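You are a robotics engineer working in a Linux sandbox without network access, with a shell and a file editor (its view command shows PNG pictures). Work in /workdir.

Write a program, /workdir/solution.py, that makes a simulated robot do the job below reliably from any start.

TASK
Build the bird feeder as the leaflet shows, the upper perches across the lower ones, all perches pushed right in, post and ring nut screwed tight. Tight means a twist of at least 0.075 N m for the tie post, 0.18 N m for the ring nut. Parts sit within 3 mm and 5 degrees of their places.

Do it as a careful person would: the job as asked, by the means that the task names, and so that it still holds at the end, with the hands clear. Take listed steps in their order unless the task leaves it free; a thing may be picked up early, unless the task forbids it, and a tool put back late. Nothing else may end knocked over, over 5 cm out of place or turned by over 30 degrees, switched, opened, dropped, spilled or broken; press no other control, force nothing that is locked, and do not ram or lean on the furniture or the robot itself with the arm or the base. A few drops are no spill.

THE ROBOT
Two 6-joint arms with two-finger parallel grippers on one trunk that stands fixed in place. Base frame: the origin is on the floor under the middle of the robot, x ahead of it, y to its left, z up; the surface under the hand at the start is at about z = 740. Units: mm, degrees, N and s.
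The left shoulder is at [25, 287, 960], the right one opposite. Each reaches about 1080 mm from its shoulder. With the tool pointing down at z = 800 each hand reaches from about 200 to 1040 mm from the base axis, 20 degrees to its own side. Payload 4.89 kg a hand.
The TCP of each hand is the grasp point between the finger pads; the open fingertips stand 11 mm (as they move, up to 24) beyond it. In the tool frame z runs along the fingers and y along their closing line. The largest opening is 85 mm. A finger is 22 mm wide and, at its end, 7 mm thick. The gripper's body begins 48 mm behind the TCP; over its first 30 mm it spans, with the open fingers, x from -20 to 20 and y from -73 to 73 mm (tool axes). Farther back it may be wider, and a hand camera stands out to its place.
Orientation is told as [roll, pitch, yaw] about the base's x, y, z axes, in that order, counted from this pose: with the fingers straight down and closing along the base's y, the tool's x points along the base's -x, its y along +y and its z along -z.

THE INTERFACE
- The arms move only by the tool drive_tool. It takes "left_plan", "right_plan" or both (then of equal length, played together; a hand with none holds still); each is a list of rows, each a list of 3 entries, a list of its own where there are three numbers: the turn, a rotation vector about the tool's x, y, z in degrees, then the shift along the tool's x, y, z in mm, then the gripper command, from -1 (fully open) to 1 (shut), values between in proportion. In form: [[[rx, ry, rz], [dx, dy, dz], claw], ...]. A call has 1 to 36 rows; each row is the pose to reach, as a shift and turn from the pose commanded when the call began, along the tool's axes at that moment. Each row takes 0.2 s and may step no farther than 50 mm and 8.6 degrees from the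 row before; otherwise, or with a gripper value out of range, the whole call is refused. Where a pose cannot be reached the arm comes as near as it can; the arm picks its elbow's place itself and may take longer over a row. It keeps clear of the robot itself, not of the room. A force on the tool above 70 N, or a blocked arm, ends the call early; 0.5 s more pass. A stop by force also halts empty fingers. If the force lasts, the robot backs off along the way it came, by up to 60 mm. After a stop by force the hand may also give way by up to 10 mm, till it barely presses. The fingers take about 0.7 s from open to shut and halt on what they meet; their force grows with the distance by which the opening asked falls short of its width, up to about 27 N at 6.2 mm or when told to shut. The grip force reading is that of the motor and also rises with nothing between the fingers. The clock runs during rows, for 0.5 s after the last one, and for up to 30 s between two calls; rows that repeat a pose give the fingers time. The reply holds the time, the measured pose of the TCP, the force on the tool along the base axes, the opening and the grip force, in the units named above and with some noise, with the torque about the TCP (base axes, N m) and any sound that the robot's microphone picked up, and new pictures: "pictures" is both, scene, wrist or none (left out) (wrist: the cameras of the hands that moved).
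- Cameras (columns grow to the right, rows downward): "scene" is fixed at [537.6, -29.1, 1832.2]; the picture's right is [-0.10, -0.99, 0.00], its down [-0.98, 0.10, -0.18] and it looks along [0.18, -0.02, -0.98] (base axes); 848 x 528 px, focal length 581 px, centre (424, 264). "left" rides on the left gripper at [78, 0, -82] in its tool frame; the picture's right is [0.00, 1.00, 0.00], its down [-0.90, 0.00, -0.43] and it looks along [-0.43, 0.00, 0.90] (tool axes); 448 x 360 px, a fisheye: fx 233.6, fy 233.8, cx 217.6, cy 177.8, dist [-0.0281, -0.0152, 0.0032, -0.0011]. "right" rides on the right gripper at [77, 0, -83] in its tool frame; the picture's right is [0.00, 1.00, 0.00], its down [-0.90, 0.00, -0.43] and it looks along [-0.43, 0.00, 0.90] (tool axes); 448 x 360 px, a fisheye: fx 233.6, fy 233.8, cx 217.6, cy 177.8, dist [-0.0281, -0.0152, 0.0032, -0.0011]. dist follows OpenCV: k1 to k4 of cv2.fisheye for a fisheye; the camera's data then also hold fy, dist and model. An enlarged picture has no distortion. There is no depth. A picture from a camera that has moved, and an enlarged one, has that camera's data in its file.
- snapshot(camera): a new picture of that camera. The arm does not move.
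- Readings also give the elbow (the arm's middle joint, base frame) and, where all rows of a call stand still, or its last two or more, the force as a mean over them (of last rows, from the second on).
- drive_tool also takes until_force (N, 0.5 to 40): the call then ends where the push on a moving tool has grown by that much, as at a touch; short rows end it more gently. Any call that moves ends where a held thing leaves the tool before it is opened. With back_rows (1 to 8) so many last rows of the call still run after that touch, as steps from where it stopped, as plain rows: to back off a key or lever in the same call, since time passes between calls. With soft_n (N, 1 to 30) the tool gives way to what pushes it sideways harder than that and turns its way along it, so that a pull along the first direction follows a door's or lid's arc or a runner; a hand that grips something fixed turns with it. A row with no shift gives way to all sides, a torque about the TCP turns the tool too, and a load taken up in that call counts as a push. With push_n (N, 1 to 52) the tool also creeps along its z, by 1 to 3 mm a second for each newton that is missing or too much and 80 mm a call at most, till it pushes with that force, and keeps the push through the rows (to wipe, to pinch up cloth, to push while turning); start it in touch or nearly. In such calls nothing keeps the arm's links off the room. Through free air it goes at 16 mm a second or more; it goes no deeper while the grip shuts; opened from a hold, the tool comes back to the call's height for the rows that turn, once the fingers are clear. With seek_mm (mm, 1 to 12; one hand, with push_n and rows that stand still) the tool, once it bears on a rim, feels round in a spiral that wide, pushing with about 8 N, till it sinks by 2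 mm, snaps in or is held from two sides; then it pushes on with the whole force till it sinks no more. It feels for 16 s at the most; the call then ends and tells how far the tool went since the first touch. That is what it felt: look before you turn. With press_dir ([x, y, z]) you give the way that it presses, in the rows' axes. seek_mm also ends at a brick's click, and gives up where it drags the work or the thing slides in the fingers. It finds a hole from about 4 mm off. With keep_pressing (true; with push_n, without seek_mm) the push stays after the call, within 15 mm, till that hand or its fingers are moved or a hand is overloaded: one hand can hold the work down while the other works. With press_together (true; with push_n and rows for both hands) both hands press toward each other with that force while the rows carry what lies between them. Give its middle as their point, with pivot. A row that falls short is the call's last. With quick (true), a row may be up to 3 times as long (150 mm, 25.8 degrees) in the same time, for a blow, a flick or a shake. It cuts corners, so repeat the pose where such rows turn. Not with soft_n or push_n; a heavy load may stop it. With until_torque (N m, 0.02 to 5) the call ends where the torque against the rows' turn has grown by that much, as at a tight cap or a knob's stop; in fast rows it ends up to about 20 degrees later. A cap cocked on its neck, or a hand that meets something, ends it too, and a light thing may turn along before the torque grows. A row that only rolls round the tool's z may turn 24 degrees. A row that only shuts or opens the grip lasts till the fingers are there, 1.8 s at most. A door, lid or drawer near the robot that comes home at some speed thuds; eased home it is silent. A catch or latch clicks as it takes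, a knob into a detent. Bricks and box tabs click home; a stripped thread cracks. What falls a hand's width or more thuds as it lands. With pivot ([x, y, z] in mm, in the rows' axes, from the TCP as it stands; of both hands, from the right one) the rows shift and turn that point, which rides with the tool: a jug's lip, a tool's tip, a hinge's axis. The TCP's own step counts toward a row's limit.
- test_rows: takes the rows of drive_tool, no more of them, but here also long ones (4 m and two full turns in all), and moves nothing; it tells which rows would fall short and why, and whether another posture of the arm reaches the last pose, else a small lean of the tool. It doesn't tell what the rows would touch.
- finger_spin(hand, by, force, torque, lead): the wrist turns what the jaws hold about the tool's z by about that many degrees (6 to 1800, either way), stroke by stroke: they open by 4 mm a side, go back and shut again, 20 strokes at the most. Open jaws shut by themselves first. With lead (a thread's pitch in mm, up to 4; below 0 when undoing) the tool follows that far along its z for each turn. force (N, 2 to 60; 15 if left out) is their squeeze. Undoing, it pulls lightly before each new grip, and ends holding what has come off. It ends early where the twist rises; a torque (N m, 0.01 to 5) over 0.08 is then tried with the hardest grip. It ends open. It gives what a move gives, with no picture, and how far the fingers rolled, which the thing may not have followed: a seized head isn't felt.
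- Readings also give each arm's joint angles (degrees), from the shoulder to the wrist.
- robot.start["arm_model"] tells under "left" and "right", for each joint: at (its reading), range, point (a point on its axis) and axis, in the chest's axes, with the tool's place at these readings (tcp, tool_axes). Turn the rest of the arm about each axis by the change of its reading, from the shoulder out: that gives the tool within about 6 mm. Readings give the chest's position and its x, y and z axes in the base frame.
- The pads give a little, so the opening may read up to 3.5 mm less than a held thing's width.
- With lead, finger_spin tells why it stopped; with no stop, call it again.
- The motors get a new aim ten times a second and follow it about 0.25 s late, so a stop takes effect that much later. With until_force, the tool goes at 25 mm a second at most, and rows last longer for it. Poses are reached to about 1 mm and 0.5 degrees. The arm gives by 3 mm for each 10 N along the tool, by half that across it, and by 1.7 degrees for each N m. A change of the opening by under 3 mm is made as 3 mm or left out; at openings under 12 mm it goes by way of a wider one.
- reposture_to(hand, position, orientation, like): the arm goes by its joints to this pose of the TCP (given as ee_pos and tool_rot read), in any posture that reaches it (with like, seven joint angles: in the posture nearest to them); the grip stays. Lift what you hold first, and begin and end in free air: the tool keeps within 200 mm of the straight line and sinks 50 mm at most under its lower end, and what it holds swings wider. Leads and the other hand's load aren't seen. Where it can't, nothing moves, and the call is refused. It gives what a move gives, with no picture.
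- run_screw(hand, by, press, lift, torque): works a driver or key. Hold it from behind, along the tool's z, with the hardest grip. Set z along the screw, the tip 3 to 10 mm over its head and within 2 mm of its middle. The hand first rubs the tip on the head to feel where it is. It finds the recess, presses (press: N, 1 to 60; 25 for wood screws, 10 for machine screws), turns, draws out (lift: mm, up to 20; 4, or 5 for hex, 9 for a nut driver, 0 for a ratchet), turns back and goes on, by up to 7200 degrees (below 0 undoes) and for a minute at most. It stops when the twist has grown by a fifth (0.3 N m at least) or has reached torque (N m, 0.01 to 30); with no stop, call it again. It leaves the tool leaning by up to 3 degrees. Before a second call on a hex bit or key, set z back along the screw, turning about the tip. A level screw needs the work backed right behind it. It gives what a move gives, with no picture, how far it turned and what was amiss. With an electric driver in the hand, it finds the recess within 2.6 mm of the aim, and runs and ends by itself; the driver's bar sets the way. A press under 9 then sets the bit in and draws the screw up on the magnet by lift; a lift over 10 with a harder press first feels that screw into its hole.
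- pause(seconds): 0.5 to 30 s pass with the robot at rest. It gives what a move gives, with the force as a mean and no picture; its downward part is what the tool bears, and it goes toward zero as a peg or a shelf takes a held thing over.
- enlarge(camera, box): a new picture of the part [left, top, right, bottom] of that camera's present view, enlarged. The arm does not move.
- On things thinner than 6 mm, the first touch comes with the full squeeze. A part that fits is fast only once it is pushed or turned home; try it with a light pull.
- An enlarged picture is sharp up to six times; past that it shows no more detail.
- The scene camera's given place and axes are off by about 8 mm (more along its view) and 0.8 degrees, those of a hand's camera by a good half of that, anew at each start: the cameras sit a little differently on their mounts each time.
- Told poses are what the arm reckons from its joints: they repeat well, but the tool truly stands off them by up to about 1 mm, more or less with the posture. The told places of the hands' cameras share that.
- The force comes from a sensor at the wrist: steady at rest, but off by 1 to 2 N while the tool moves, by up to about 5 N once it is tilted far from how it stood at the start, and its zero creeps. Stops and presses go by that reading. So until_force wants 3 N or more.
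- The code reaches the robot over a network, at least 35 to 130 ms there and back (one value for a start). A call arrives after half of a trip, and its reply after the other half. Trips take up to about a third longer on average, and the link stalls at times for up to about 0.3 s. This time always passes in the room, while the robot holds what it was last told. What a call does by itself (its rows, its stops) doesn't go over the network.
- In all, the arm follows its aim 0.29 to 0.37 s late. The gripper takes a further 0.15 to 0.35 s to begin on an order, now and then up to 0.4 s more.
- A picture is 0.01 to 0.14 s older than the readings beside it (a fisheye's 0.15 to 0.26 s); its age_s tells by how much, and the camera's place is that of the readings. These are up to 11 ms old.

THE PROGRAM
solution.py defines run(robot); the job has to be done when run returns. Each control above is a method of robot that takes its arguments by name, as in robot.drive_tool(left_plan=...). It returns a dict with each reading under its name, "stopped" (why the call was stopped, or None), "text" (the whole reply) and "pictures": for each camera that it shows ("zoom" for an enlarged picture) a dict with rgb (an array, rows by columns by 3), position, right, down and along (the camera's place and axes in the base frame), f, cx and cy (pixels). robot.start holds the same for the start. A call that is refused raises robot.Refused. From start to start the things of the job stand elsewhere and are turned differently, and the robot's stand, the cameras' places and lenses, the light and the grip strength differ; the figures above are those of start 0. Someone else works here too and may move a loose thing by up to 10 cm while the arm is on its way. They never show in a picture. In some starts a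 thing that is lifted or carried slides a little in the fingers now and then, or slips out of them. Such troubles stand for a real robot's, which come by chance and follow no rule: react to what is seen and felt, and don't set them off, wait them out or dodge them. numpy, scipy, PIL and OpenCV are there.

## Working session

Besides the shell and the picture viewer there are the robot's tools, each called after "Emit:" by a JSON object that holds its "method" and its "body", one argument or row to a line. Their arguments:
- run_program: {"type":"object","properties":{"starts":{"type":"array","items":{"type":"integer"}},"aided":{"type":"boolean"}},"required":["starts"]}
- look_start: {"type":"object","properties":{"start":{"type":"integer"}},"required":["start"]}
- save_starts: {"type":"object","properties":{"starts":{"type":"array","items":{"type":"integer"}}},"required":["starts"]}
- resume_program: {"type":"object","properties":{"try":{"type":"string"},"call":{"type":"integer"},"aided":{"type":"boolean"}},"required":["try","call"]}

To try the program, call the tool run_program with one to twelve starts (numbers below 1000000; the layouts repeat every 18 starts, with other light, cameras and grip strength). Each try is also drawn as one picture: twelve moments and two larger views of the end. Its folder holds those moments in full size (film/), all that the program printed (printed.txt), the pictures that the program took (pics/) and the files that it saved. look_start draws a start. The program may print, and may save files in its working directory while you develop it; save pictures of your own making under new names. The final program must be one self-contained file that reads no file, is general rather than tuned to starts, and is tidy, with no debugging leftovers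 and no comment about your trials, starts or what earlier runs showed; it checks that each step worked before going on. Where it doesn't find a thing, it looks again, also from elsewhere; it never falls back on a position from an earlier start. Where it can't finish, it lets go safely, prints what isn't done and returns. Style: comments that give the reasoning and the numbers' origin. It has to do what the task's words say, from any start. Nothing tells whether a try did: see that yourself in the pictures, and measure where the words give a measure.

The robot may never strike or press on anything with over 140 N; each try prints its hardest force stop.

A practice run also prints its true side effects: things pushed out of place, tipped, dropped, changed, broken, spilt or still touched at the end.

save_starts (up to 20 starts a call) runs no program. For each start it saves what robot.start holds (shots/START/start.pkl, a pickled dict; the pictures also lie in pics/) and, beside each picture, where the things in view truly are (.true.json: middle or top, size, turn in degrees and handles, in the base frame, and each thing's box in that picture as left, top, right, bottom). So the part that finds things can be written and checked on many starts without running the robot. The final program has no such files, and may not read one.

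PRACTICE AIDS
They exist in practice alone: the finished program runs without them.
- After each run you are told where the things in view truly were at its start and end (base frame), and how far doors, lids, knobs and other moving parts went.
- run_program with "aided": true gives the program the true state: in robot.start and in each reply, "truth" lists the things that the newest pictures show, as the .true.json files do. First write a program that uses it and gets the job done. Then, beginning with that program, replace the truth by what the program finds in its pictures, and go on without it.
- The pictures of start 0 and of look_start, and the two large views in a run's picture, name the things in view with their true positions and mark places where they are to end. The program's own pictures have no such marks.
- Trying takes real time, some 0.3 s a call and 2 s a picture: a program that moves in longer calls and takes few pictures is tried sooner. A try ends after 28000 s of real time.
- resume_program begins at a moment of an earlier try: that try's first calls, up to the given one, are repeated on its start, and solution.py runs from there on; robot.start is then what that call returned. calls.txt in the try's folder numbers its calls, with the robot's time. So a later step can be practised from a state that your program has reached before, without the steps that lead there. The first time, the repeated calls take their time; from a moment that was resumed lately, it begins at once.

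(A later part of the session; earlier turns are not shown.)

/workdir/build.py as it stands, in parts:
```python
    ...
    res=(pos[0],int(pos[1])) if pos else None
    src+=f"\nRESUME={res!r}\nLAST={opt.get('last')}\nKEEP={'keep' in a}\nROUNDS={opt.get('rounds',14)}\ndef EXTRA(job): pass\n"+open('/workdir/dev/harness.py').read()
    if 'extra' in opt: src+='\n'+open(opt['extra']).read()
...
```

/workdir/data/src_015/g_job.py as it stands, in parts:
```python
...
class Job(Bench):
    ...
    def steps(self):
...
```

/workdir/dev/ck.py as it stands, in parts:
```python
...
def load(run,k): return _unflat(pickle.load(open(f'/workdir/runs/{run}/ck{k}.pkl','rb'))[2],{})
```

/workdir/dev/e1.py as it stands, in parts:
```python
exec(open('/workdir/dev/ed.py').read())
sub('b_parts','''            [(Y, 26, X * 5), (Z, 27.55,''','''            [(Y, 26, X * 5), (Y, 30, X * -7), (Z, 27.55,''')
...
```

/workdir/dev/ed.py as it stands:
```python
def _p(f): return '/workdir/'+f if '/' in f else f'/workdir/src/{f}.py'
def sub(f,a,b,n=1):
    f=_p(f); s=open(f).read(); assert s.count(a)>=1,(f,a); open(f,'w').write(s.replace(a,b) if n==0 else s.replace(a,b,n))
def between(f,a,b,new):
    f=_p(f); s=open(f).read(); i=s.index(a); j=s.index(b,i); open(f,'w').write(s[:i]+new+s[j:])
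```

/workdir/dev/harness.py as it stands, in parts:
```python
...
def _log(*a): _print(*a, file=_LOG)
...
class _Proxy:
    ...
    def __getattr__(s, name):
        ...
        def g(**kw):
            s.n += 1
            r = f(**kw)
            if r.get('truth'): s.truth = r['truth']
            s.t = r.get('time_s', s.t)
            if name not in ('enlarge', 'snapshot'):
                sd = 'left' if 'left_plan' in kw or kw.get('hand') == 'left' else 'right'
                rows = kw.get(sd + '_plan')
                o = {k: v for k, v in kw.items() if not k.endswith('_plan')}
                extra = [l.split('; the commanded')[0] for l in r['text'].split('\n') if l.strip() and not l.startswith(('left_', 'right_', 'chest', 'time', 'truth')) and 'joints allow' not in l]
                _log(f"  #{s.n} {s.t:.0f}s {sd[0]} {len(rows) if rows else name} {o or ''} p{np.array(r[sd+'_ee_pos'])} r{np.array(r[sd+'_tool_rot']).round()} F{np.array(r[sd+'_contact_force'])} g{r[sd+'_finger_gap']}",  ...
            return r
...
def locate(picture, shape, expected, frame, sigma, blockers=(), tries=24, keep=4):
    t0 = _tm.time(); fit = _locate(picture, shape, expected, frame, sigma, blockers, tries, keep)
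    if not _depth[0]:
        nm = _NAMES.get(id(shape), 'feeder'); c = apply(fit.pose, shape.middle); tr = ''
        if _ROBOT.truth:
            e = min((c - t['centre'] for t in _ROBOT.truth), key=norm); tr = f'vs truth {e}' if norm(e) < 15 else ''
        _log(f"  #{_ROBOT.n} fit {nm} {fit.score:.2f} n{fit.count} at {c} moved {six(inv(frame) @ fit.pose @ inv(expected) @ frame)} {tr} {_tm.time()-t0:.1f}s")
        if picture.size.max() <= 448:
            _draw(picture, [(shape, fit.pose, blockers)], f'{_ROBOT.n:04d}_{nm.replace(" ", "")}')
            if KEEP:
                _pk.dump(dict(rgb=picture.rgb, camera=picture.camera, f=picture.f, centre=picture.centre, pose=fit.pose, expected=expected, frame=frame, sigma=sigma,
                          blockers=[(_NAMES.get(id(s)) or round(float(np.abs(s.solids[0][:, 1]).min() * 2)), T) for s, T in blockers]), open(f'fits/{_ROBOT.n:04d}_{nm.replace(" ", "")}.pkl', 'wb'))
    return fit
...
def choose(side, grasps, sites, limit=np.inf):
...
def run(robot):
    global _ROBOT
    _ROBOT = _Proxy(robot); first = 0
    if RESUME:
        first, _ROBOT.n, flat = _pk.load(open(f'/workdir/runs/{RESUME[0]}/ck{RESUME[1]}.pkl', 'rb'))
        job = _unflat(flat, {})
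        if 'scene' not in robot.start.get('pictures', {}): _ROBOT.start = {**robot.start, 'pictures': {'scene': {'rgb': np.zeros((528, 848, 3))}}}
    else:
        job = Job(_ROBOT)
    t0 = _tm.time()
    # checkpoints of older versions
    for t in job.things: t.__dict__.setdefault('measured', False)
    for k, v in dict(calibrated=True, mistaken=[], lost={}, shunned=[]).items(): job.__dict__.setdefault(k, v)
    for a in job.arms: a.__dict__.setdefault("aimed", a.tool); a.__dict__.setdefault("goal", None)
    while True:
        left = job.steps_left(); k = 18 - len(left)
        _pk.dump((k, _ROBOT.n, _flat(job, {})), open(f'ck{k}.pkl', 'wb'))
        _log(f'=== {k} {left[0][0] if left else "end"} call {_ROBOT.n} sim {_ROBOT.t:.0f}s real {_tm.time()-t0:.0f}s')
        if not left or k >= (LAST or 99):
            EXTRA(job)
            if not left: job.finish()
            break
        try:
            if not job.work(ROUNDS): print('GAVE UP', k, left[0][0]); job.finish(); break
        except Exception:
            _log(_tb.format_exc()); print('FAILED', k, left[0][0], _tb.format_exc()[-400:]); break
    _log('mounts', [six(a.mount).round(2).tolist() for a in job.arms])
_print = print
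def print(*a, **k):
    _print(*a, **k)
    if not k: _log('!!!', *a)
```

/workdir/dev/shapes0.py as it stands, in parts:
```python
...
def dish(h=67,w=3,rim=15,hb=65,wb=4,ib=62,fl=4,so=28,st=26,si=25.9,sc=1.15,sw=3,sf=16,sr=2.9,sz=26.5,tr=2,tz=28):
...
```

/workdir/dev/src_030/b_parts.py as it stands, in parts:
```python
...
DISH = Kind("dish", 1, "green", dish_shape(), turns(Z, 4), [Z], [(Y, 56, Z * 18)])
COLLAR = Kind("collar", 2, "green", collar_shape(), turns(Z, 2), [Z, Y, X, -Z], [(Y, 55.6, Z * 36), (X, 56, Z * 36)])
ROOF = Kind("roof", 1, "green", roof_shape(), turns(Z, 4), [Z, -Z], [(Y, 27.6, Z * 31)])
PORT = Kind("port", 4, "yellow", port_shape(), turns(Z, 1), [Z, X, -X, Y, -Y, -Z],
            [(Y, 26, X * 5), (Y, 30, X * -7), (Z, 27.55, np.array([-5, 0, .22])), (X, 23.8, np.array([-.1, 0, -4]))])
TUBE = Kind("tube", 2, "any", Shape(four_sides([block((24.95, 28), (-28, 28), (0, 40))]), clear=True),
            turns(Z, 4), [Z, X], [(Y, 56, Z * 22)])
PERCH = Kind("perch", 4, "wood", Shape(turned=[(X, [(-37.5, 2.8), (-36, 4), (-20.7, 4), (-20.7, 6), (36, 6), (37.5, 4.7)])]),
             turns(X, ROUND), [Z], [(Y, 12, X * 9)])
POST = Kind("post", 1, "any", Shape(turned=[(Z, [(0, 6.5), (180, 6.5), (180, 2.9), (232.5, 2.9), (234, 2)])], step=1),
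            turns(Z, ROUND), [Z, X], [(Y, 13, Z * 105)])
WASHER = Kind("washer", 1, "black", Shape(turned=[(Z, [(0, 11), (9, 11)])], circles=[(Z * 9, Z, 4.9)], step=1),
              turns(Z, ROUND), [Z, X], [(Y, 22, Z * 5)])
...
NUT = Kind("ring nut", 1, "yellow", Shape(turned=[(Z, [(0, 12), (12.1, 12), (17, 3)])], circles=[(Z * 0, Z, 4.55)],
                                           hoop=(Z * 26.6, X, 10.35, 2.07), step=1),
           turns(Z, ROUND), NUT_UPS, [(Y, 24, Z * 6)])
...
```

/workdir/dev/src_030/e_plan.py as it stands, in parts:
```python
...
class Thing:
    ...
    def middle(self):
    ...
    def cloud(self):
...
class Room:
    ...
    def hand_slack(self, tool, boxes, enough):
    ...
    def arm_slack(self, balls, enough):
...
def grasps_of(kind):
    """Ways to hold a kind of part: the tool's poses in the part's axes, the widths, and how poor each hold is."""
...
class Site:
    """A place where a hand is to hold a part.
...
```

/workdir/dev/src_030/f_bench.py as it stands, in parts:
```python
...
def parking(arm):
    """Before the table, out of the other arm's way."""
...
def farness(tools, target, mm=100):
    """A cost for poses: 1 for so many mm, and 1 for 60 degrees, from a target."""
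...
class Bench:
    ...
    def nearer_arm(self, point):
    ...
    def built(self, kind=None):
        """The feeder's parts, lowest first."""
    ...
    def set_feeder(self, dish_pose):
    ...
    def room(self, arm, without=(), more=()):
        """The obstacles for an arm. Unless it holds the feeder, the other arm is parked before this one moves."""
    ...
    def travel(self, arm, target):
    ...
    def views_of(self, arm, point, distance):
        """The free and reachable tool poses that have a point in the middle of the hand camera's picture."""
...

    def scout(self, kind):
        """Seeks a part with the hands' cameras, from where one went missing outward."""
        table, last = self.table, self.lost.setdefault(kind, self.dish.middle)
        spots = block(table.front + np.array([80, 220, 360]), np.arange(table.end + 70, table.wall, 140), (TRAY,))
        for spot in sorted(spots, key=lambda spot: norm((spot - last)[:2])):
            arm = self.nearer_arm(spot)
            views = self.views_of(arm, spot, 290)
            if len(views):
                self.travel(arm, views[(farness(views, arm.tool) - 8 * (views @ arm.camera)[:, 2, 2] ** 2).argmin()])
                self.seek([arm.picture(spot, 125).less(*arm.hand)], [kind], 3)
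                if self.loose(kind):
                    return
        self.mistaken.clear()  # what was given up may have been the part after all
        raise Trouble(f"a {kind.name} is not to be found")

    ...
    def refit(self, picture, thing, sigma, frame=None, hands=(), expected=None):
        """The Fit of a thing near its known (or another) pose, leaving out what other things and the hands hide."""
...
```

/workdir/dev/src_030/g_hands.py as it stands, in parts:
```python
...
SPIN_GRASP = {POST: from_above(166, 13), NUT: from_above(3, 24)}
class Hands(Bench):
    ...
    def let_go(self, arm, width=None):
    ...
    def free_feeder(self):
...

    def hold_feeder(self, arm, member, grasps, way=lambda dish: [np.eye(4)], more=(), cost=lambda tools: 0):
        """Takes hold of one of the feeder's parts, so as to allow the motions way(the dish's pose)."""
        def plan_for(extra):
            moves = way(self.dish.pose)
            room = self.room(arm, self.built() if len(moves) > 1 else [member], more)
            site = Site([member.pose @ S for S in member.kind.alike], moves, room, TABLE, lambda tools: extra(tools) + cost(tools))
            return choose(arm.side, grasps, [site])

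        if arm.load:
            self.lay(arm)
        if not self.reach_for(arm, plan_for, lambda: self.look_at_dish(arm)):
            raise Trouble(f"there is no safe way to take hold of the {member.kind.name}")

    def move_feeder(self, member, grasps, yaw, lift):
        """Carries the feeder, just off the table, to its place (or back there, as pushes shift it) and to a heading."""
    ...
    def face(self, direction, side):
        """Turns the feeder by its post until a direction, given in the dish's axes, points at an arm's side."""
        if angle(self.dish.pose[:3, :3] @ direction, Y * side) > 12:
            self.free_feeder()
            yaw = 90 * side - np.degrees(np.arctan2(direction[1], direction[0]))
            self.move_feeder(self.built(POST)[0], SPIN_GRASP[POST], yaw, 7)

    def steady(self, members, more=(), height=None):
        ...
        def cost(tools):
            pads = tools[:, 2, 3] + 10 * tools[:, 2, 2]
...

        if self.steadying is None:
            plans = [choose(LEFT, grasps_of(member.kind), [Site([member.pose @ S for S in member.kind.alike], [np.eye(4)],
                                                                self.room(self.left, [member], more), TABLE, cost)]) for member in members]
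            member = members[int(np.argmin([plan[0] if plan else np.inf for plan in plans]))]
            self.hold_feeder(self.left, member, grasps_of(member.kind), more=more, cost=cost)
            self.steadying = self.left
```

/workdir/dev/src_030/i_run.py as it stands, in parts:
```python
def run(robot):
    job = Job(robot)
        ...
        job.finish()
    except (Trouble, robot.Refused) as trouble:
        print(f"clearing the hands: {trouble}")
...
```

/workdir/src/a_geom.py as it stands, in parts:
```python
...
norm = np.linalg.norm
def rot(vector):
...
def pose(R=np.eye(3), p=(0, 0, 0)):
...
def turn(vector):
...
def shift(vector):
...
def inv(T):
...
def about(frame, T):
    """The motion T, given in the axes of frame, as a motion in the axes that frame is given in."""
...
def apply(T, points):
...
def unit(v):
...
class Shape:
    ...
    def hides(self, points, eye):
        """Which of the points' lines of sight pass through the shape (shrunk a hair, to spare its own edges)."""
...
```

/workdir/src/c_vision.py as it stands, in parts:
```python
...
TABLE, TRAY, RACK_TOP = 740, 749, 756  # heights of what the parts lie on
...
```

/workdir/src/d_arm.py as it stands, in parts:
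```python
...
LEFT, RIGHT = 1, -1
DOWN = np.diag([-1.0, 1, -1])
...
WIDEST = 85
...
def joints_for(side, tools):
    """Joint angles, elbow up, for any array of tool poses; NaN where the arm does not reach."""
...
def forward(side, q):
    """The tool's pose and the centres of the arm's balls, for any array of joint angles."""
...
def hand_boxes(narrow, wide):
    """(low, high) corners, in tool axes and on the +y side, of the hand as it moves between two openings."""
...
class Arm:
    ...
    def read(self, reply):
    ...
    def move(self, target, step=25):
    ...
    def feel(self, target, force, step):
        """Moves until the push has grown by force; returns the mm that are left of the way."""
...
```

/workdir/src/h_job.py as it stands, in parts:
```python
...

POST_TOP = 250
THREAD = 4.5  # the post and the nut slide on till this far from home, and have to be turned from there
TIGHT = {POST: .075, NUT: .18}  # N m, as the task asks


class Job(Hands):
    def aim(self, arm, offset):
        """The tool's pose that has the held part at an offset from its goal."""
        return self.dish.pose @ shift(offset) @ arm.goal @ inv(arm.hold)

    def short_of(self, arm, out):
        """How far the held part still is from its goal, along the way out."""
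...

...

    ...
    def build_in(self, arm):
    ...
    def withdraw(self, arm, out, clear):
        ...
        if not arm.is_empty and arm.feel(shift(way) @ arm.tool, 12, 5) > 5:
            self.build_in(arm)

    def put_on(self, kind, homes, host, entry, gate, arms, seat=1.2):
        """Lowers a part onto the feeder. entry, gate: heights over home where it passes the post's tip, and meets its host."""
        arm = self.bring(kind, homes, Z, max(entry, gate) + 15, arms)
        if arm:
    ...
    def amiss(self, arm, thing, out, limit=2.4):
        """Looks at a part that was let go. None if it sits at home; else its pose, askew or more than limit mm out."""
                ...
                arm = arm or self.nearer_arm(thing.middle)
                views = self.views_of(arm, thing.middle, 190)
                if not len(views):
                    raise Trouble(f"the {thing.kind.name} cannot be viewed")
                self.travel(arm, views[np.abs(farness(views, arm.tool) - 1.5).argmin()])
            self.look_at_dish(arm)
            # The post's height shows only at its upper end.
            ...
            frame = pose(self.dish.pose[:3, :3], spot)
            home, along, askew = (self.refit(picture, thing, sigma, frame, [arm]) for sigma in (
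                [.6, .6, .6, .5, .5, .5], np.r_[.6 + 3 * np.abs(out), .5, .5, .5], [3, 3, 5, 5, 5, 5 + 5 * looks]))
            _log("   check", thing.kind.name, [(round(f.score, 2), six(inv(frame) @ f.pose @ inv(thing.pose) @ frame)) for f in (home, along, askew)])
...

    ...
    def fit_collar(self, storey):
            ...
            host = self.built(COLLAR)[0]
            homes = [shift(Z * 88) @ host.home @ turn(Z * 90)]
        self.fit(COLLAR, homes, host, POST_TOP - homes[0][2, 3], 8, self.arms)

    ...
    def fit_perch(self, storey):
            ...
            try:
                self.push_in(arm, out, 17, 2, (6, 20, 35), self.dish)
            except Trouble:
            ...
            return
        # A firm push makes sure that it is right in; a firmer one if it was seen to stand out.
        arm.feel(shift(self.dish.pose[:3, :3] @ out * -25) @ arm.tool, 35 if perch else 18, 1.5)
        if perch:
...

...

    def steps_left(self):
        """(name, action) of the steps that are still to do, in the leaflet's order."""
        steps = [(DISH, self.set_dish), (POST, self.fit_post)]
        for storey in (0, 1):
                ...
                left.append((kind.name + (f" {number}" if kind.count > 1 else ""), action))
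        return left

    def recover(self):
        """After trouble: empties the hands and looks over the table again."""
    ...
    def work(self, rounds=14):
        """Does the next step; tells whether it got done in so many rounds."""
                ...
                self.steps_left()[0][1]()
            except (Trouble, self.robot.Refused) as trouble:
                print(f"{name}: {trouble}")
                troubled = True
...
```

```bash
cd /workdir && python3 - <<'E'
exec(open('/workdir/dev/ed.py').read())
sub('h_job','''                self.travel(arm, views[np.abs(farness(views, arm.tool) - 1.5).argmin()])
''','''                # Best is a new view, with nothing in the way, and square to the way out.
                eyes = (views @ arm.camera)[:, :3, 3]
                aslant = np.abs(unit(eyes - thing.middle) @ self.dish.pose[:3, :3] @ out)
                cost = np.abs(farness(views, arm.tool) - 1.5) + 6 * aslant + [8 * self.hidden(thing, eye) for eye in eyes]
                self.travel(arm, views[cost.argmin()])
''')
sub('f_bench','''    def scout(self, kind):''','''    def hidden(self, thing, eye):
        """The share of a thing that the feeder's other parts hide from an eye."""
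        points = thing.cloud[::len(thing.kind.shape.skin) // 60 + 1]
        return np.any([other.kind.shape.hides(apply(inv(other.pose), points), apply(inv(other.pose), eye))
                       for other in self.built() if other is not thing and not other.kind.shape.clear], axis=0).mean()

    def scout(self, kind):''')
sub('h_job','(6, 20, 35), self.dish)','(6, 14, 22), self.dish)')
sub('h_job','''        # A firm push makes sure that it is right in; a firmer one if it was seen to stand out.
        arm.feel(shift(self.dish.pose[:3, :3] @ out * -25) @ arm.tool, 35 if perch else 18, 1.5)''','''        # A push makes sure that it is right in; a firmer one if it was seen to stand out. From 30 N on the collar would tip.
        arm.feel(shift(self.dish.pose[:3, :3] @ out * -25) @ arm.tool, 22 if perch else 12, 1.5)''')
sub('h_job','''    def steps_left(self):''','''    def mind_perches(self):
        """The perches sit loosely, so that later work can shake one outward. It is pushed back, and all are looked at again."""
        for perch in self.built(PERCH):
            out = unit(perch.home[:3, 3] * [1, 1, 0])
            seen = self.amiss(None, perch, out, 2.6 if perch in self.nudged else 1.6)
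            if seen is not None:
                arm = min(self.arms, key=lambda arm: self.effort(arm, perch))
                self.hold_feeder(arm, perch, grasps_of(PERCH))
                # It slides with about 1 N, which the feeder's own weight stands.
                way = self.dish.pose[:3, :3] @ -out * (norm((seen - perch.pose)[:3, 3]) + 1)
                arm.feel(shift(way) @ arm.tool, 4, 1.5)
                self.let_go(arm)
                self.nudged.append(perch)
                return
        self.minded = True

    def steps_left(self):''')
sub('h_job','''        return left

    def recover''','''        return left + [("last look at the perches", self.mind_perches)] * (not self.minded)

    def recover''')
sub('h_job','''class Job(Hands):
''','''class Job(Hands):
    def __init__(self, robot):
        super().__init__(robot)
        self.nudged, self.minded = [], False  # the perches pushed back at the end; whether all were then seen to be right in

''')
between('g_hands','''            plans = [choose(LEFT, grasps_of(member.kind)''','''            self.hold_feeder(self.left, member, grasps_of''','''            member = min(members, key=lambda member: self.effort(self.left, member, more, cost))
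''')
sub('g_hands','''    def hold_feeder(self,''','''    def effort(self, arm, member, more=(), cost=None):
        """The cost of the best hold on one of the feeder's parts."""
        site = Site([member.pose @ S for S in member.kind.alike], [np.eye(4)], self.room(arm, [member], more), TABLE, cost)
        return (choose(arm.side, grasps_of(member.kind), [site]) or [np.inf])[0]

    def hold_feeder(self,''')
sub('g_hands','''        """Turns the feeder by its post until a direction''','''        """Turns the feeder by its post (or nut) until a direction''')
sub('g_hands','''            self.move_feeder(self.built(POST)[0], SPIN_GRASP[POST], yaw, 7)''','''            top = (self.built(NUT) or self.built(POST))[0]
            self.move_feeder(top, SPIN_GRASP[top.kind], yaw, 7)''')
sub('dev/harness.py','k = 18 - len(left)','k = 19 - len(left)')
sub('dev/harness.py','lost={}, shunned=[])','lost={}, shunned=[], nudged=[], minded=False)')
sub('dev/harness.py','''            if r.get('truth'): s.truth = r['truth']
''','''            if r.get('truth'):
                s.truth = r['truth']; C = [t['centre'] for t in s.truth if t['name'] == 'port collar']
                for t in s.truth:
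                    for c in C:
                        d = np.array(t['centre']) - c
                        if t['name'] == 'perch' and abs(d[2] + 15) < 5 and 50.5 < norm(d[:2]) < 62: _log(f'  #{s.n} PERCH OUT {d}')
''')
E
cat > dev/x_pull.py <<'E'
def EXTRA(job):
    for perch, d in zip(job.built(PERCH), (3, 2.5, 7, 4)):
        arm = min(job.arms, key=lambda a: job.effort(a, perch))
        job.hold_feeder(arm, perch, grasps_of(PERCH))
        arm.move(shift(unit((perch.middle - job.dish.middle) * [1, 1, 0]) * d) @ arm.tool); job.let_go(arm)
    job.minded = False; _log('=== 20 pulled')
    print(job.work())
E
python3 build.py dev 030_start116 14 extra=dev/x_pull.py
```

```text
resume 030_start116 call 462
```

Emit:
{"method": "resume_program", "body": {
  "try": "030_start116",
  "call": 462,
  "aided": true
}}

```text
start 116: the program ran to its end; ended at 1822 s after 573 calls; force stops 0; side effects: none; picture: runs/034_start116/film.png
truly, at the start (base frame, mm): seed dish middle [763.0, -71.0, 754.0], turned -89.0 degrees; port collar middle [886.0, 324.0, 776.0], turned -106.0 degrees; feeding port middle [644.0, 179.0, 763.0], turned -133.0 degrees; perch middle [682.0, -268.0, 762.0], turned -94.0 degrees; feeding port middle [750.0, 338.0, 763.0], turned -77.0 degrees; perch middle [724.0, -271.0, 762.0], turned -94.0 degrees; seed tube middle [716.0, 98.0, 769.0], turned 74.0 degrees; port collar middle [867.0, 239.0, 781.0], turned -164.0 degrees; feeding port middle [797.0, 103.0, 763.0], turned -180.0 degrees; perch middle [766.0, -273.0, 762.0], turned -94.0 degrees; feeding port middle [799.0, 177.0, 763.0], turned -14.0 degrees; perch middle [808.0, -276.0, 762.0], turned -94.0 degrees; seed tube middle [673.0, 245.0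, 769.0], turned 5.0 degrees; feeder roof middle [960.0, -379.0, 763.0], turned -69.0 degrees; rain washer middle [673.0, -455.0, 753.0], turned -40.0 degrees; tie post middle [771.0, -434.0, 866.0], turned -94.0 degrees
truly, at the end (base frame, mm): seed dish middle [675.0, -60.0, 754.0], turned 91.0 degrees; port collar middle [677.0, -60.0, 878.0], turned -89.0 degrees; feeding port middle [643.0, -60.0, 800.0], turned -179.0 degrees; perch middle [627.0, -61.0, 775.0], turned -178.0 degrees; feeding port middle [709.0, -59.0, 800.0], turned 1.0 degrees; perch middle [675.0, -11.0, 863.0], turned 92.0 degrees; seed tube middle [676.0, -59.0, 922.0], turned 91.0 degrees; port collar middle [676.0, -60.0, 790.0], turned 1.0 degrees; feeding port middle [676.0, -26.0, 888.0], turned 91.0 degrees; perch middle [678.0, -109.0, 863.0], turned -88.0 degrees; feeding port middle [677.0, -93.0, 888.0], turned -89.0 degrees; perch middle [725.0, -58.0, 775.0], turned 2.0 degrees; seed tube middle [676.0, -60.0, 834.0], turned 91.0 degrees; feeder roof middle [676.0, -59.0, 953.0], turned -89.0 degrees; tie post middle [675.0, -60.0, 873.0], turned -107.0 degrees; ring nut middle [675.0, -60.0, 1000.0], turned 16.0 degrees
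last look at the perches: the perch cannot be viewed
last look at the perches: the perch cannot be viewed
last look at the perches: the perch cannot be viewed
last look at the perches: the perch cannot be viewed
last look at the perches: the perch cannot be viewed
last look at the perches: the perch cannot be viewed
last look at the perches: the perch cannot be viewed
last look at the perches: the perch cannot be viewed
last look at the perches: the perch cannot be viewed
last look at the perches: the perch cannot be viewed
last look at the perches: the perch cannot be viewed
last look at the perches: the perch cannot be viewed
last look at the perches: the perch cannot be viewed
last look at the perches: the perch cannot be viewed
GAVE UP 18 last look at the perches
```

```bash
cd /workdir; W=170 ./lg 034_start116 17 | grep -E "===|check|!!!|PERCH OUT|until_force|finger_spin|Error" | sed -E 's/array//g' | awk '!(/PERCH OUT/ && p) {print} {p=/PERCH OUT/}' | head -70
```

```text
=== 17 ring nut call 525 sim 1253s real
 #530 1273s l 16 {'until_force': 5} p[675.6 -31.3 883.6] r[-0. -60. -88.] F[-0.1 -2. -1.9] g67.6
 #536 1292s r 15 {'until_force': 5} p[670.9 -381.7 777.5] r[-1. 33. -150.] F[-0.1 -0.3 0.6] g35.7
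 #545 1310s r 12 {'until_force': 8} p[654.5 -54.8 1005.8] r[2. -75. -16.] F[-2.2 -1.4 0.9] g23.5 STOP: the force on the tool changed by as much as was asked
 check ring nut [(0.62, ([0.2, 0.3, 1.3, 0.1, 0.2, -0. ])), (0.62, ([0.2, 0.3, 1.4, 0.1, 0.2, -0. ])), (0.62, ([0.2, 0.3, 1.4, 0.2, 0.2, -0.1]))]
 #553 1325s r 15 {'until_force': 5} p[675.1 -59.6 1011.3] r[0. 0. 16.] F[-0.1 0.4 0.4] g34.5
 #555 1393s r finger_spin {'hand': 'right', 'by': 1800, 'force': 20, 'torque': 0.238, 'lead': 1} p[675. -59.5 1008.5] r[-0. -0. -133.] F[0.1 0.1 0.3] g36.0 fingers rolled
 #556 1458s r finger_spin {'hand': 'right', 'by': 1800, 'force': 20, 'torque': 0.238, 'lead': 1} p[675.2 -59.8 1006.2] r[0. -0. -133.] F[0.1 0.2 0. ] g36.0 fingers rolled
 #557 1494s r finger_spin {'hand': 'right', 'by': 1800, 'force': 20, 'torque': 0.238, 'lead': 1} p[675.1 -60. 1005.7] r[-0. 0. 16.] F[0.2 0.1 0.4] g36.0 fingers rolled: 2
 check ring nut [(0.47, ([0.3, -0. , 0.2, 0.1, 0.2, -0. ])), (0.47, ([0.5, 0. , 0.7, 0.1, 0.1, -0. ])), (0.47, ([0.5, 0. , 0.6, -0.1, 0.8, -0. ]))]
=== 18 last look at the perches call 563 sim 1501s real
!!! last look at the perches: the perch cannot be viewed
!!! last look at the perches: the perch cannot be viewed
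!!! last look at the perches: the perch cannot be viewed
!!! last look at the perches: the perch cannot be viewed
!!! last look at the perches: the perch cannot be viewed
!!! last look at the perches: the perch cannot be viewed
!!! last look at the perches: the perch cannot be viewed
!!! last look at the perches: the perch cannot be viewed
!!! last look at the perches: the perch cannot be viewed
!!! last look at the perches: the perch cannot be viewed
!!! last look at the perches: the perch cannot be viewed
!!! last look at the perches: the perch cannot be viewed
!!! last look at the perches: the perch cannot be viewed
!!! last look at the perches: the perch cannot be viewed
!!! GAVE UP 18 last look at the perches
```

```bash
cd /workdir && python3 - <<'E'
exec(open('/workdir/dev/ed.py').read())
sub('h_job','''                views = self.views_of(arm, thing.middle, 190)
''','''                views = np.vstack([self.views_of(arm, thing.middle, distance) for distance in (190, 260)])
''')
E
cd dev; cat > pv.py <<'E'
from ck import *
for run in ['030_start113','030_start115','030_start116','030_start119','030_start120','030_start121']:
    j=load(run,18); print(run,j.dish.middle)
    for a in j.arms: a.tool=parking(a)
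    for thing in j.built(PERCH):
        t0=time.time(); out=unit(thing.home[:3,3]*[1,1,0]); arm=j.nearer_arm(thing.middle)
        views=np.vstack([j.views_of(arm,thing.middle,d) for d in (190,260)])
        eyes=(views@arm.camera)[:,:3,3]; aslant=np.abs(unit(eyes-thing.middle)@j.dish.pose[:3,:3]@out); hid=np.array([j.hidden(thing,e) for e in eyes])
        k=(np.abs(farness(views,arm.tool)-1.5)+6*aslant+8*hid).argmin(); t1=time.time()
        print('  ',(thing.middle-j.dish.middle).round(),arm.name,len(views),f'aslant {aslant[k]:.2f} hid {hid[k]:.2f}',(eyes[k]-thing.middle).round(),[round(j.effort(a,thing),1) for a in j.arms],f'{t1-t0:.1f}s {time.time()-t1:.1f}s')
E
python3 pv.py
```

```text
030_start113 [778.77 -31.07 754.18]
   [-49.  -0.  22.] right 23 aslant 0.14 hid 0.23 [ -35. -244.   82.] [2.1, 2.1] 0.4s 0.8sTraceback (most recent call last):
  File "/workdir/dev/pv.py", line 9, in <module>
    k=(np.abs(farness(views,arm.tool)-1.5)+6*aslant+8*hid).argmin(); t1=time.time()
ValueError: attempt to get argmin of an empty sequence
```

```bash
cd /workdir/dev; cat > pv2.py <<'E'
from ck import *
j=load('030_start113',18); print([ (t.kind.name,t.middle.round()) for t in j.things if t.home is None])
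for thing in j.built(PERCH)[:2]:
  arm=j.right; room=j.room(arm); print(thing.middle)
  for d in (260,330):
    for tilt in (20,45,65):
      row=[]
      for yaw in range(-100,101,25):
            R = rot(Z * yaw) @ rot(-Y * tilt) @ DOWN
            tool = pose(R, thing.middle - R @ apply(arm.camera, Z * d)); q = joints_for(arm.side, tool)
            row.append('   --  ' if np.isnan(q[0]) else f'{room.hand_slack(tool, hand_boxes(0, WIDEST), 40):3.0f}/{room.arm_slack(forward(arm.side, q)[1], 40):3.0f}')
      print(d,tilt,' '.join(row))
E
python3 pv2.py
```

```text
[('leaflet', array([1066.,   69.,  870.])), ('holder', array([ 771., -378.,  759.])), ('rack', array([ 713., -225.,  755.])), ('rack', array([ 755., -225.,  755.])), ('rack', array([ 797., -224.,  755.])), ('rack', array([ 671., -224.,  755.]))]
[729.8  -31.5  775.94]
260 20   4/ 40  17/ 40  25/ 40  40/ 40  40/ 40  40/ 40  26/ 40  16/ 40   6/ 40
260 45    --    33/ 40  40/ 40  40/ 40  40/ 40  40/ 40  40/ 40  34/ 40  18/ 40
260 65    --      --    40/ 40  40/ 40  40/ 18  40/ 14  27/ 27  21/ 40  16/ 40
330 20    --    40/ 40  40/ 40  40/ 40  40/ 40  40/ 40  40/ 40  40/ 40  40/ 40
330 45    --      --    40/ 40  40/ 40  40/ 40  40/ 40  40/ 40  40/ 40  40/ 40
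330 65    --      --    40/ 40  40/ 40  40/ 20  40/ 14  26/ 34  20/ 29 -16/  6
[827.79 -30.53 775.82]
260 20    --      --   -13/ 40 -13/ 40 -13/ 40 -13/ 40 -13/ 40  -1/ 40  13/ 40
260 45    --      --    13/ 40  19/ 40  22/ 40  19/ 40  14/ 40  16/ 40  29/ 40
260 65    --      --    25/ 40  14/ 38   4/ 17  13/ 15 -15/ 26  17/ 40  26/ 40
330 20    --      --     6/ 40  -2/ 40  11/ 40  -2/ 40   5/ 40  34/ 40  40/ 40
330 45    --      --    40/ 40  40/ 40  40/ 40  40/ 40  40/ 40  40/ 40  40/ 40
330 65    --      --    40/ 40  40/ 40  40/ 17  30/ 14  21/ 31  -3/ 23  22/  4
```

```bash
cd /workdir && python3 - <<'E'
exec(open('/workdir/dev/ed.py').read())
sub('h_job','for distance in (190, 260)])','for distance in (190, 260, 330)])')
sub('h_job','''                # Best is a new view, with nothing in the way, and square to the way out.
                eyes = (views @ arm.camera)[:, :3, 3]
                aslant = np.abs(unit(eyes - thing.middle) @ self.dish.pose[:3, :3] @ out)
                cost = np.abs(farness(views, arm.tool) - 1.5) + 6 * aslant + [8 * self.hidden(thing, eye) for eye in eyes]
''','''                # Best is a new view, from nearby, square to the way out, and with nothing in between.
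                sights = (views @ arm.camera)[:, :3, 3] - thing.middle
                cost = np.abs(np.minimum(farness(views, arm.tool), 3) - 1.5) + norm(sights, axis=1) / 150
                cost += 6 * np.abs(unit(sights) @ self.dish.pose[:3, :3] @ out) + [8 * self.hidden(thing, sight) for sight in sights]
''')
sub('f_bench','''    def hidden(self, thing, eye):
        """The share of a thing that the feeder's other parts hide from an eye."""
        points = thing.cloud[::len(thing.kind.shape.skin) // 60 + 1]
''','''    def hidden(self, thing, sight):
        """The share of a thing that the feeder's other parts hide from an eye that stands off it by sight."""
        points, eye = thing.cloud[::len(thing.kind.shape.skin) // 60 + 1], thing.middle + sight
''')
s=open('/workdir/dev/pv.py').read()
s=s.replace('(190,260)','(190,260,330)').replace('j.hidden(thing,e)','j.hidden(thing,e-thing.middle)').replace('np.abs(farness(views,arm.tool)-1.5)+','np.abs(np.minimum(farness(views,arm.tool),3)-1.5)+norm(eyes-thing.middle,axis=1)/150+')
open('/workdir/dev/pv.py','w').write(s)
E
cd dev; python3 pv.py
```

```text
030_start113 [778.77 -31.07 754.18]
   [-49.  -0.  22.] right 71 aslant 0.04 hid 0.23 [  17. -313.  104.] [2.1, 2.1] 0.5s 0.8s
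   [49.  1. 22.] right 22 aslant 0.04 hid 0.23 [  17. -313.  104.] [11.4, 11.1] 0.3s 4.7s
   [  1. -49. 110.] right 89 aslant 0.01 hid 0.23 [-311.    0.  110.] [2.9, 2.2] 0.3s 2.2s
   [ -0.  49. 110.] left 85 aslant 0.01 hid 0.23 [-245.    0.   87.] [2.2, 2.6] 0.3s 1.7s
030_start115 [ 769.71 -106.35  753.41]
   [49.  1. 22.] right 24 aslant 0.04 hid 0.23 [  17. -313.  104.] [11.7, 7.2] 0.3s 4.0s
   [-49.  -0.  22.] right 73 aslant 0.04 hid 0.23 [  17. -313.  104.] [2.1, 2.1] 0.4s 0.4s
   [ -0.  49. 110.] right 76 aslant 0.01 hid 0.23 [-311.    0.  111.] [2.2, 2.4] 0.3s 1.1s
   [  1. -49. 110.] right 95 aslant 0.01 hid 0.23 [-311.    0.  111.] [4.5, 2.2] 0.4s 5.1s
030_start116 [673.82 -60.73 753.43]
   [-49.  -0.  22.] right 74 aslant 0.05 hid 0.23 [  17. -313.  103.] [2.1, 2.1] 0.4s 0.4s
   [49.  0. 22.] right 26 aslant 0.05 hid 0.23 [  17. -313.  103.] [6.0, 5.2] 0.4s 3.9s
   [ -0.  49. 110.] right 90 aslant 0.01 hid 0.23 [-311.    0.  110.] [2.2, 2.3] 0.3s 1.0s
   [  0. -49. 110.] right 104 aslant 0.01 hid 0.23 [-311.    0.  110.] [2.7, 2.2] 0.4s 2.0s
030_start119 [759.92 -30.65 753.11]
   [-49.  -0.  22.] right 72 aslant 0.05 hid 0.23 [  17. -313.  104.] [2.1, 2.1] 0.4s 0.3s
   [49.  0. 22.] right 23 aslant 0.05 hid 0.23 [  17. -313.  104.] [11.8, 11.7] 0.3s 4.5s
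   [ -0.  49. 110.] left 91 aslant 0.00 hid 0.23 [-245.   -0.   87.] [2.2, 2.4] 0.3s 1.2s
   [  0. -49. 110.] right 93 aslant 0.00 hid 0.25 [-311.   -1.  111.] [2.6, 2.2] 0.4s 1.8s
030_start120 [666.92  72.28 753.28]
   [49. -0. 22.] left 27 aslant 0.05 hid 0.23 [ 17. 313. 103.] [5.8, 5.3] 0.4s 4.0s
   [-49.   0.  22.] left 74 aslant 0.05 hid 0.23 [ 17. 313. 103.] [2.1, 2.1] 0.4s 0.4s
   [  0.  49. 110.] left 107 aslant 0.01 hid 0.23 [-245.   -0.   87.] [2.2, 2.7] 0.4s 2.1s
   [ -0. -49. 110.] left 92 aslant 0.01 hid 0.23 [-245.   -0.   87.] [2.3, 2.2] 0.4s 1.1s
030_start121 [716.87 -33.91 754.18]
   [49. -0. 22.] right 25 aslant 0.05 hid 0.23 [  17. -313.  104.] [11.2, 11.3] 0.4s 5.3s
   [-49.   0.  22.] right 72 aslant 0.05 hid 0.23 [  17. -313.  104.] [2.1, 2.1] 0.4s 0.4s
   [  0.  49. 110.] left 96 aslant 0.00 hid 0.23 [-245.    0.   87.] [2.2, 2.4] 0.4s 1.3s
   [ -0. -49. 110.] right 98 aslant 0.00 hid 0.23 [-311.   -0.  110.] [2.7, 2.2] 0.4s 2.0s
```

```bash
cd /workdir && python3 build.py dev 030_start116 14 rounds=6 extra=dev/x_pull.py
```

```text
resume 030_start116 call 462
```

Emit:
{"method": "resume_program", "body": {
  "try": "030_start116",
  "call": 462,
  "aided": true
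}}

```text
start 116: the program ran to its end; ended at 1534 s after 148 calls; force stops 0; side effects: none; picture: runs/035_start116/film.png
truly, at the start (base frame, mm): seed dish middle [763.0, -71.0, 754.0], turned -89.0 degrees; port collar middle [886.0, 324.0, 776.0], turned -106.0 degrees; feeding port middle [644.0, 179.0, 763.0], turned -133.0 degrees; perch middle [682.0, -268.0, 762.0], turned -94.0 degrees; feeding port middle [750.0, 338.0, 763.0], turned -77.0 degrees; perch middle [724.0, -271.0, 762.0], turned -94.0 degrees; seed tube middle [716.0, 98.0, 769.0], turned 74.0 degrees; port collar middle [867.0, 239.0, 781.0], turned -164.0 degrees; feeding port middle [797.0, 103.0, 763.0], turned -180.0 degrees; perch middle [766.0, -273.0, 762.0], turned -94.0 degrees; feeding port middle [799.0, 177.0, 763.0], turned -14.0 degrees; perch middle [808.0, -276.0, 762.0], turned -94.0 degrees; seed tube middle [673.0, 245.0, 769.0], turned 5.0 degrees; feeder roof middle [960.0, -379.0, 763.0], turned -69.0 degrees; rain washer middle [673.0, -455.0, 753.0], turned -40.0 degrees; tie post middle [771.0, -434.0, 866.0], turned -94.0 degrees
truly, at the end (base frame, mm): seed dish middle [674.0, -60.0, 754.0], turned 90.0 degrees; port collar middle [675.0, -59.0, 878.0], turned -90.0 degrees; feeding port middle [641.0, -60.0, 800.0], turned -180.0 degrees; perch middle [625.0, -60.0, 775.0], turned -179.0 degrees; feeding port middle [707.0, -60.0, 800.0], turned 0.0 degrees; perch middle [674.0, -10.0, 863.0], turned 91.0 degrees; seed tube middle [675.0, -59.0, 922.0], turned 90.0 degrees; port collar middle [674.0, -60.0, 790.0], turned 0.0 degrees; feeding port middle [675.0, -26.0, 888.0], turned 90.0 degrees; perch middle [676.0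, -108.0, 863.0], turned -89.0 degrees; feeding port middle [675.0, -92.0, 888.0], turned -90.0 degrees; perch middle [724.0, -59.0, 775.0], turned 1.0 degrees; seed tube middle [675.0, -59.0, 834.0], turned 90.0 degrees; feeder roof middle [675.0, -59.0, 953.0], turned -90.0 degrees; rain washer middle [674.0, -60.0, 975.0], turned -68.0 degrees; tie post middle [674.0, -60.0, 873.0], turned -108.0 degrees
last look at the perches: the perch is not in its place
FAILED 18 last look at the perches  line 2203, in work
    self.steps_left()[0][1]()
    ~~~~~~~~~~~~~~~~~~~~~~~^^
  File "solution.py", line 2092, in fit_perch
    collar, wall = self.open_side(PERCH, storey, RIGHT)
                   ~~~~~~~~~~~~~~^^^^^^^^^^^^^^^^^^^^^^
  File "solution.py", line 2081, in open_side
    wall = max(walls, key=lambda W: side * (self.dish.pose @ W)[1, 0])
ValueError: max() iterable argument is empty
```

```bash
cd /workdir; W=170 ./lg 035_start116 18 | grep -E "===|check|!!!|PERCH OUT|until_force|finger_spin|Error" | sed -E 's/array//g' | awk '!(/PERCH OUT/ && p) {print} {p=/PERCH OUT/}' | cut -c1-150 | head -70
```

```text
=== 18 last look at the perches call 562 sim 1485s real
 check perch [(0.18, ([-0. , 0.1, -0.4, 0. , -0.1, -0. ])), (0.18, ([-0. , 0.1, -0.5, 0. , -0.1, -0. ])), (0.47, ([0.1, -0.8, -1.4, 0. , 2.9, -0.2]))]
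 check perch [(0.16, ([-0.2, 0.2, -0.7, 0. , 0.1, 0.1])), (0.15, ([-0.2, 0.2, -0.7, 0. , 0.1, 0. ])), (0.36, ([-0.2, -1. , -1.7, -0. , 2.1, 1.4]))]
 check perch [(0.17, ([0.1, 0.1, -0.5, 0. , -0.1, -0.1])), (0.17, ([0.2, 0.1, -0.5, 0. , -0.1, -0.1])), (0.46, ([0.2, -1.2, -1.6, 0. , 2.9, -0.2]))]
!!! last look at the perches: the perch is not in its place
ValueError: max() iterable argument is empty
!!! FAILED 18 last look at the perches line 2203, in work
ValueError: max() iterable argument is empty
```

```bash
cd /workdir && python3 - <<'E'
exec(open('/workdir/dev/ed.py').read())
sub('h_job','''TIGHT = {''','''SAG = about(shift(X * -29), turn(Y * 2.7))  # a perch that is let go tips by its pin's play
TIGHT = {''')
sub('h_job','''            home, along, askew = (self.refit(picture, thing, sigma, frame, [arm]) for sigma in (
                [.6, .6, .6, .5, .5, .5], np.r_[.6 + 3 * np.abs(out), .5, .5, .5], [3, 3, 5, 5, 5, 5 + 5 * looks]))''','''            play = [1.5 if thing.kind is PERCH else .5] * 3
            home, along, askew = (self.refit(picture, thing, sigma, frame, [arm]) for sigma in (
                np.r_[.6, .6, .6, play], np.r_[.6 + 3 * np.abs(out), play], [3, 3, 5, 5, 5, 5 + 5 * looks]))''')
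sub('h_job','''        else:
            self.build_in(arm)
        self.free_feeder()
        # Seen aslant, its sag in the hole passes for up to 3 mm of length, so that the firmer push counts for more.
''','''        else:
            arm.goal = home @ SAG
            self.build_in(arm)
        self.free_feeder()
        # This view is aslant and may be off by 2 mm, so that the firmer push counts for more; a last look follows.
''')
between('h_job','''        steps = [(DISH, self.set_dish)''','''        return left + [("last look''','''        steps = [(DISH, 0, self.set_dish), (POST, 0, self.fit_post)]
        for storey in (0, 1):
            steps += [(kind, storey, partial(action, storey)) for kind, action in (
                (COLLAR, self.fit_collar), (PORT, self.fit_port), (PORT, self.fit_port),
                (PERCH, self.fit_perch), (PERCH, self.fit_perch), (TUBE, self.fit_tube))]
        steps += [(ROOF, 1, self.fit_roof), (WASHER, 1, self.fit_washer), (NUT, 1, self.fit_nut)]
        left = [] if self.calibrated else [("first look", self.first_look)]
        done = [(thing.kind, thing.home[2, 3] > STOREY) for thing in self.built() if thing.done]
        for k, (kind, storey, action) in enumerate(steps):
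            if (kind, storey) in done:
                done.remove((kind, storey))
            else:
                number = sum(step[0] is kind for step in steps[:k + 1])
                left.append((kind.name + (f" {number}" if kind.count > 1 else ""), action))
''')
sub('h_job','POST_TOP = 250\n','POST_TOP, STOREY = 250, 88\n')
sub('h_job','shift(Z * 88) @ host.home','shift(Z * STOREY) @ host.home')
sub('h_job','''            except (Trouble, self.robot.Refused) as trouble:
                print(f"{name}: {trouble}")''','''            except Exception as trouble:  # also a refused call, or a picture that the reckoning breaks down on
                print(f"{name}: {trouble}")''')
sub('i_run','except (Trouble, robot.Refused) as trouble','except Exception as trouble')
sub('dev/harness.py','''    if not k: _log('!!!', *a)''','''    if not k: _log('!!!', *a)
    import sys
    if sys.exc_info()[0] not in (None, Trouble): _log('BUG', _tb.format_exc()); _print('BUG', _tb.format_exc()[-300:])''')
E
cat > dev/x_pull.py <<'E'
def PRE(job):
    for p in job.built(PERCH):
        o = unit(p.home[:3, 3] * [1, 1, 0]); p.home = pose(np.c_[o, np.cross(Z, o), Z], p.home[:3, 3]) @ SAG
    job.set_feeder(job.dish.pose)
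def EXTRA(job):
    for perch, d in zip(job.built(PERCH), (3, 2.5, 7, 4)):
        arm = min(job.arms, key=lambda a: job.effort(a, perch))
        job.hold_feeder(arm, perch, grasps_of(PERCH))
        arm.move(shift(unit((perch.middle - job.dish.middle) * [1, 1, 0]) * d) @ arm.tool); job.let_go(arm)
    job.minded = False; _log('=== 20 pulled')
    print(job.work())
E
sed -i 's/^    t0 = _tm.time()$/    t0 = _tm.time(); globals().get("PRE", lambda job: None)(job)/' dev/harness.py; grep -n "PRE" dev/harness.py
python3 build.py dev 030_start116 14 rounds=6 extra=dev/x_pull.py
```

```text
102:    t0 = _tm.time(); globals().get("PRE", lambda job: None)(job)
resume 030_start116 call 462
```

Emit:
{"method": "resume_program", "body": {
  "try": "030_start116",
  "call": 462,
  "aided": true
}}

```text
start 116: the program ran to its end; ended at 2017 s after 309 calls; force stops 0; side effects: none; picture: runs/036_start116/film.png
truly, at the start (base frame, mm): seed dish middle [763.0, -71.0, 754.0], turned -89.0 degrees; port collar middle [886.0, 324.0, 776.0], turned -106.0 degrees; feeding port middle [644.0, 179.0, 763.0], turned -133.0 degrees; perch middle [682.0, -268.0, 762.0], turned -94.0 degrees; feeding port middle [750.0, 338.0, 763.0], turned -77.0 degrees; perch middle [724.0, -271.0, 762.0], turned -94.0 degrees; seed tube middle [716.0, 98.0, 769.0], turned 74.0 degrees; port collar middle [867.0, 239.0, 781.0], turned -164.0 degrees; feeding port middle [797.0, 103.0, 763.0], turned -180.0 degrees; perch middle [766.0, -273.0, 762.0], turned -94.0 degrees; feeding port middle [799.0, 177.0, 763.0], turned -14.0 degrees; perch middle [808.0, -276.0, 762.0], turned -94.0 degrees; seed tube middle [673.0, 245.0, 769.0], turned 5.0 degrees;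 feeder roof middle [960.0, -379.0, 763.0], turned -69.0 degrees; rain washer middle [673.0, -455.0, 753.0], turned -40.0 degrees; tie post middle [771.0, -434.0, 866.0], turned -94.0 degrees
truly, at the end (base frame, mm): seed dish middle [684.0, -71.0, 754.0], turned 88.0 degrees; port collar middle [686.0, -70.0, 878.0], turned -92.0 degrees; feeding port middle [652.0, -69.0, 800.0], turned 178.0 degrees; perch middle [636.0, -68.0, 775.0], turned 178.0 degrees; feeding port middle [718.0, -71.0, 800.0], turned -2.0 degrees; perch middle [688.0, -21.0, 863.0], turned 88.0 degrees; seed tube middle [686.0, -70.0, 922.0], turned 178.0 degrees; port collar middle [685.0, -70.0, 790.0], turned -2.0 degrees; feeding port middle [687.0, -37.0, 888.0], turned 88.0 degrees; perch middle [684.0, -119.0, 863.0], turned -91.0 degrees; feeding port middle [684.0, -103.0, 888.0], turned -92.0 degrees; perch middle [734.0, -72.0, 775.0], turned -1.0 degrees; seed tube middle [685.0, -70.0, 834.0], turned 88.0 degrees; feeder roof middle [685.0, -70.0, 953.0], turned -92.0 degrees; tie post middle [684.0, -71.0, 873.0], turned -111.0 degrees; ring nut middle [684.0, -71.0, 1000.0], turned -57.0 degrees
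True
```

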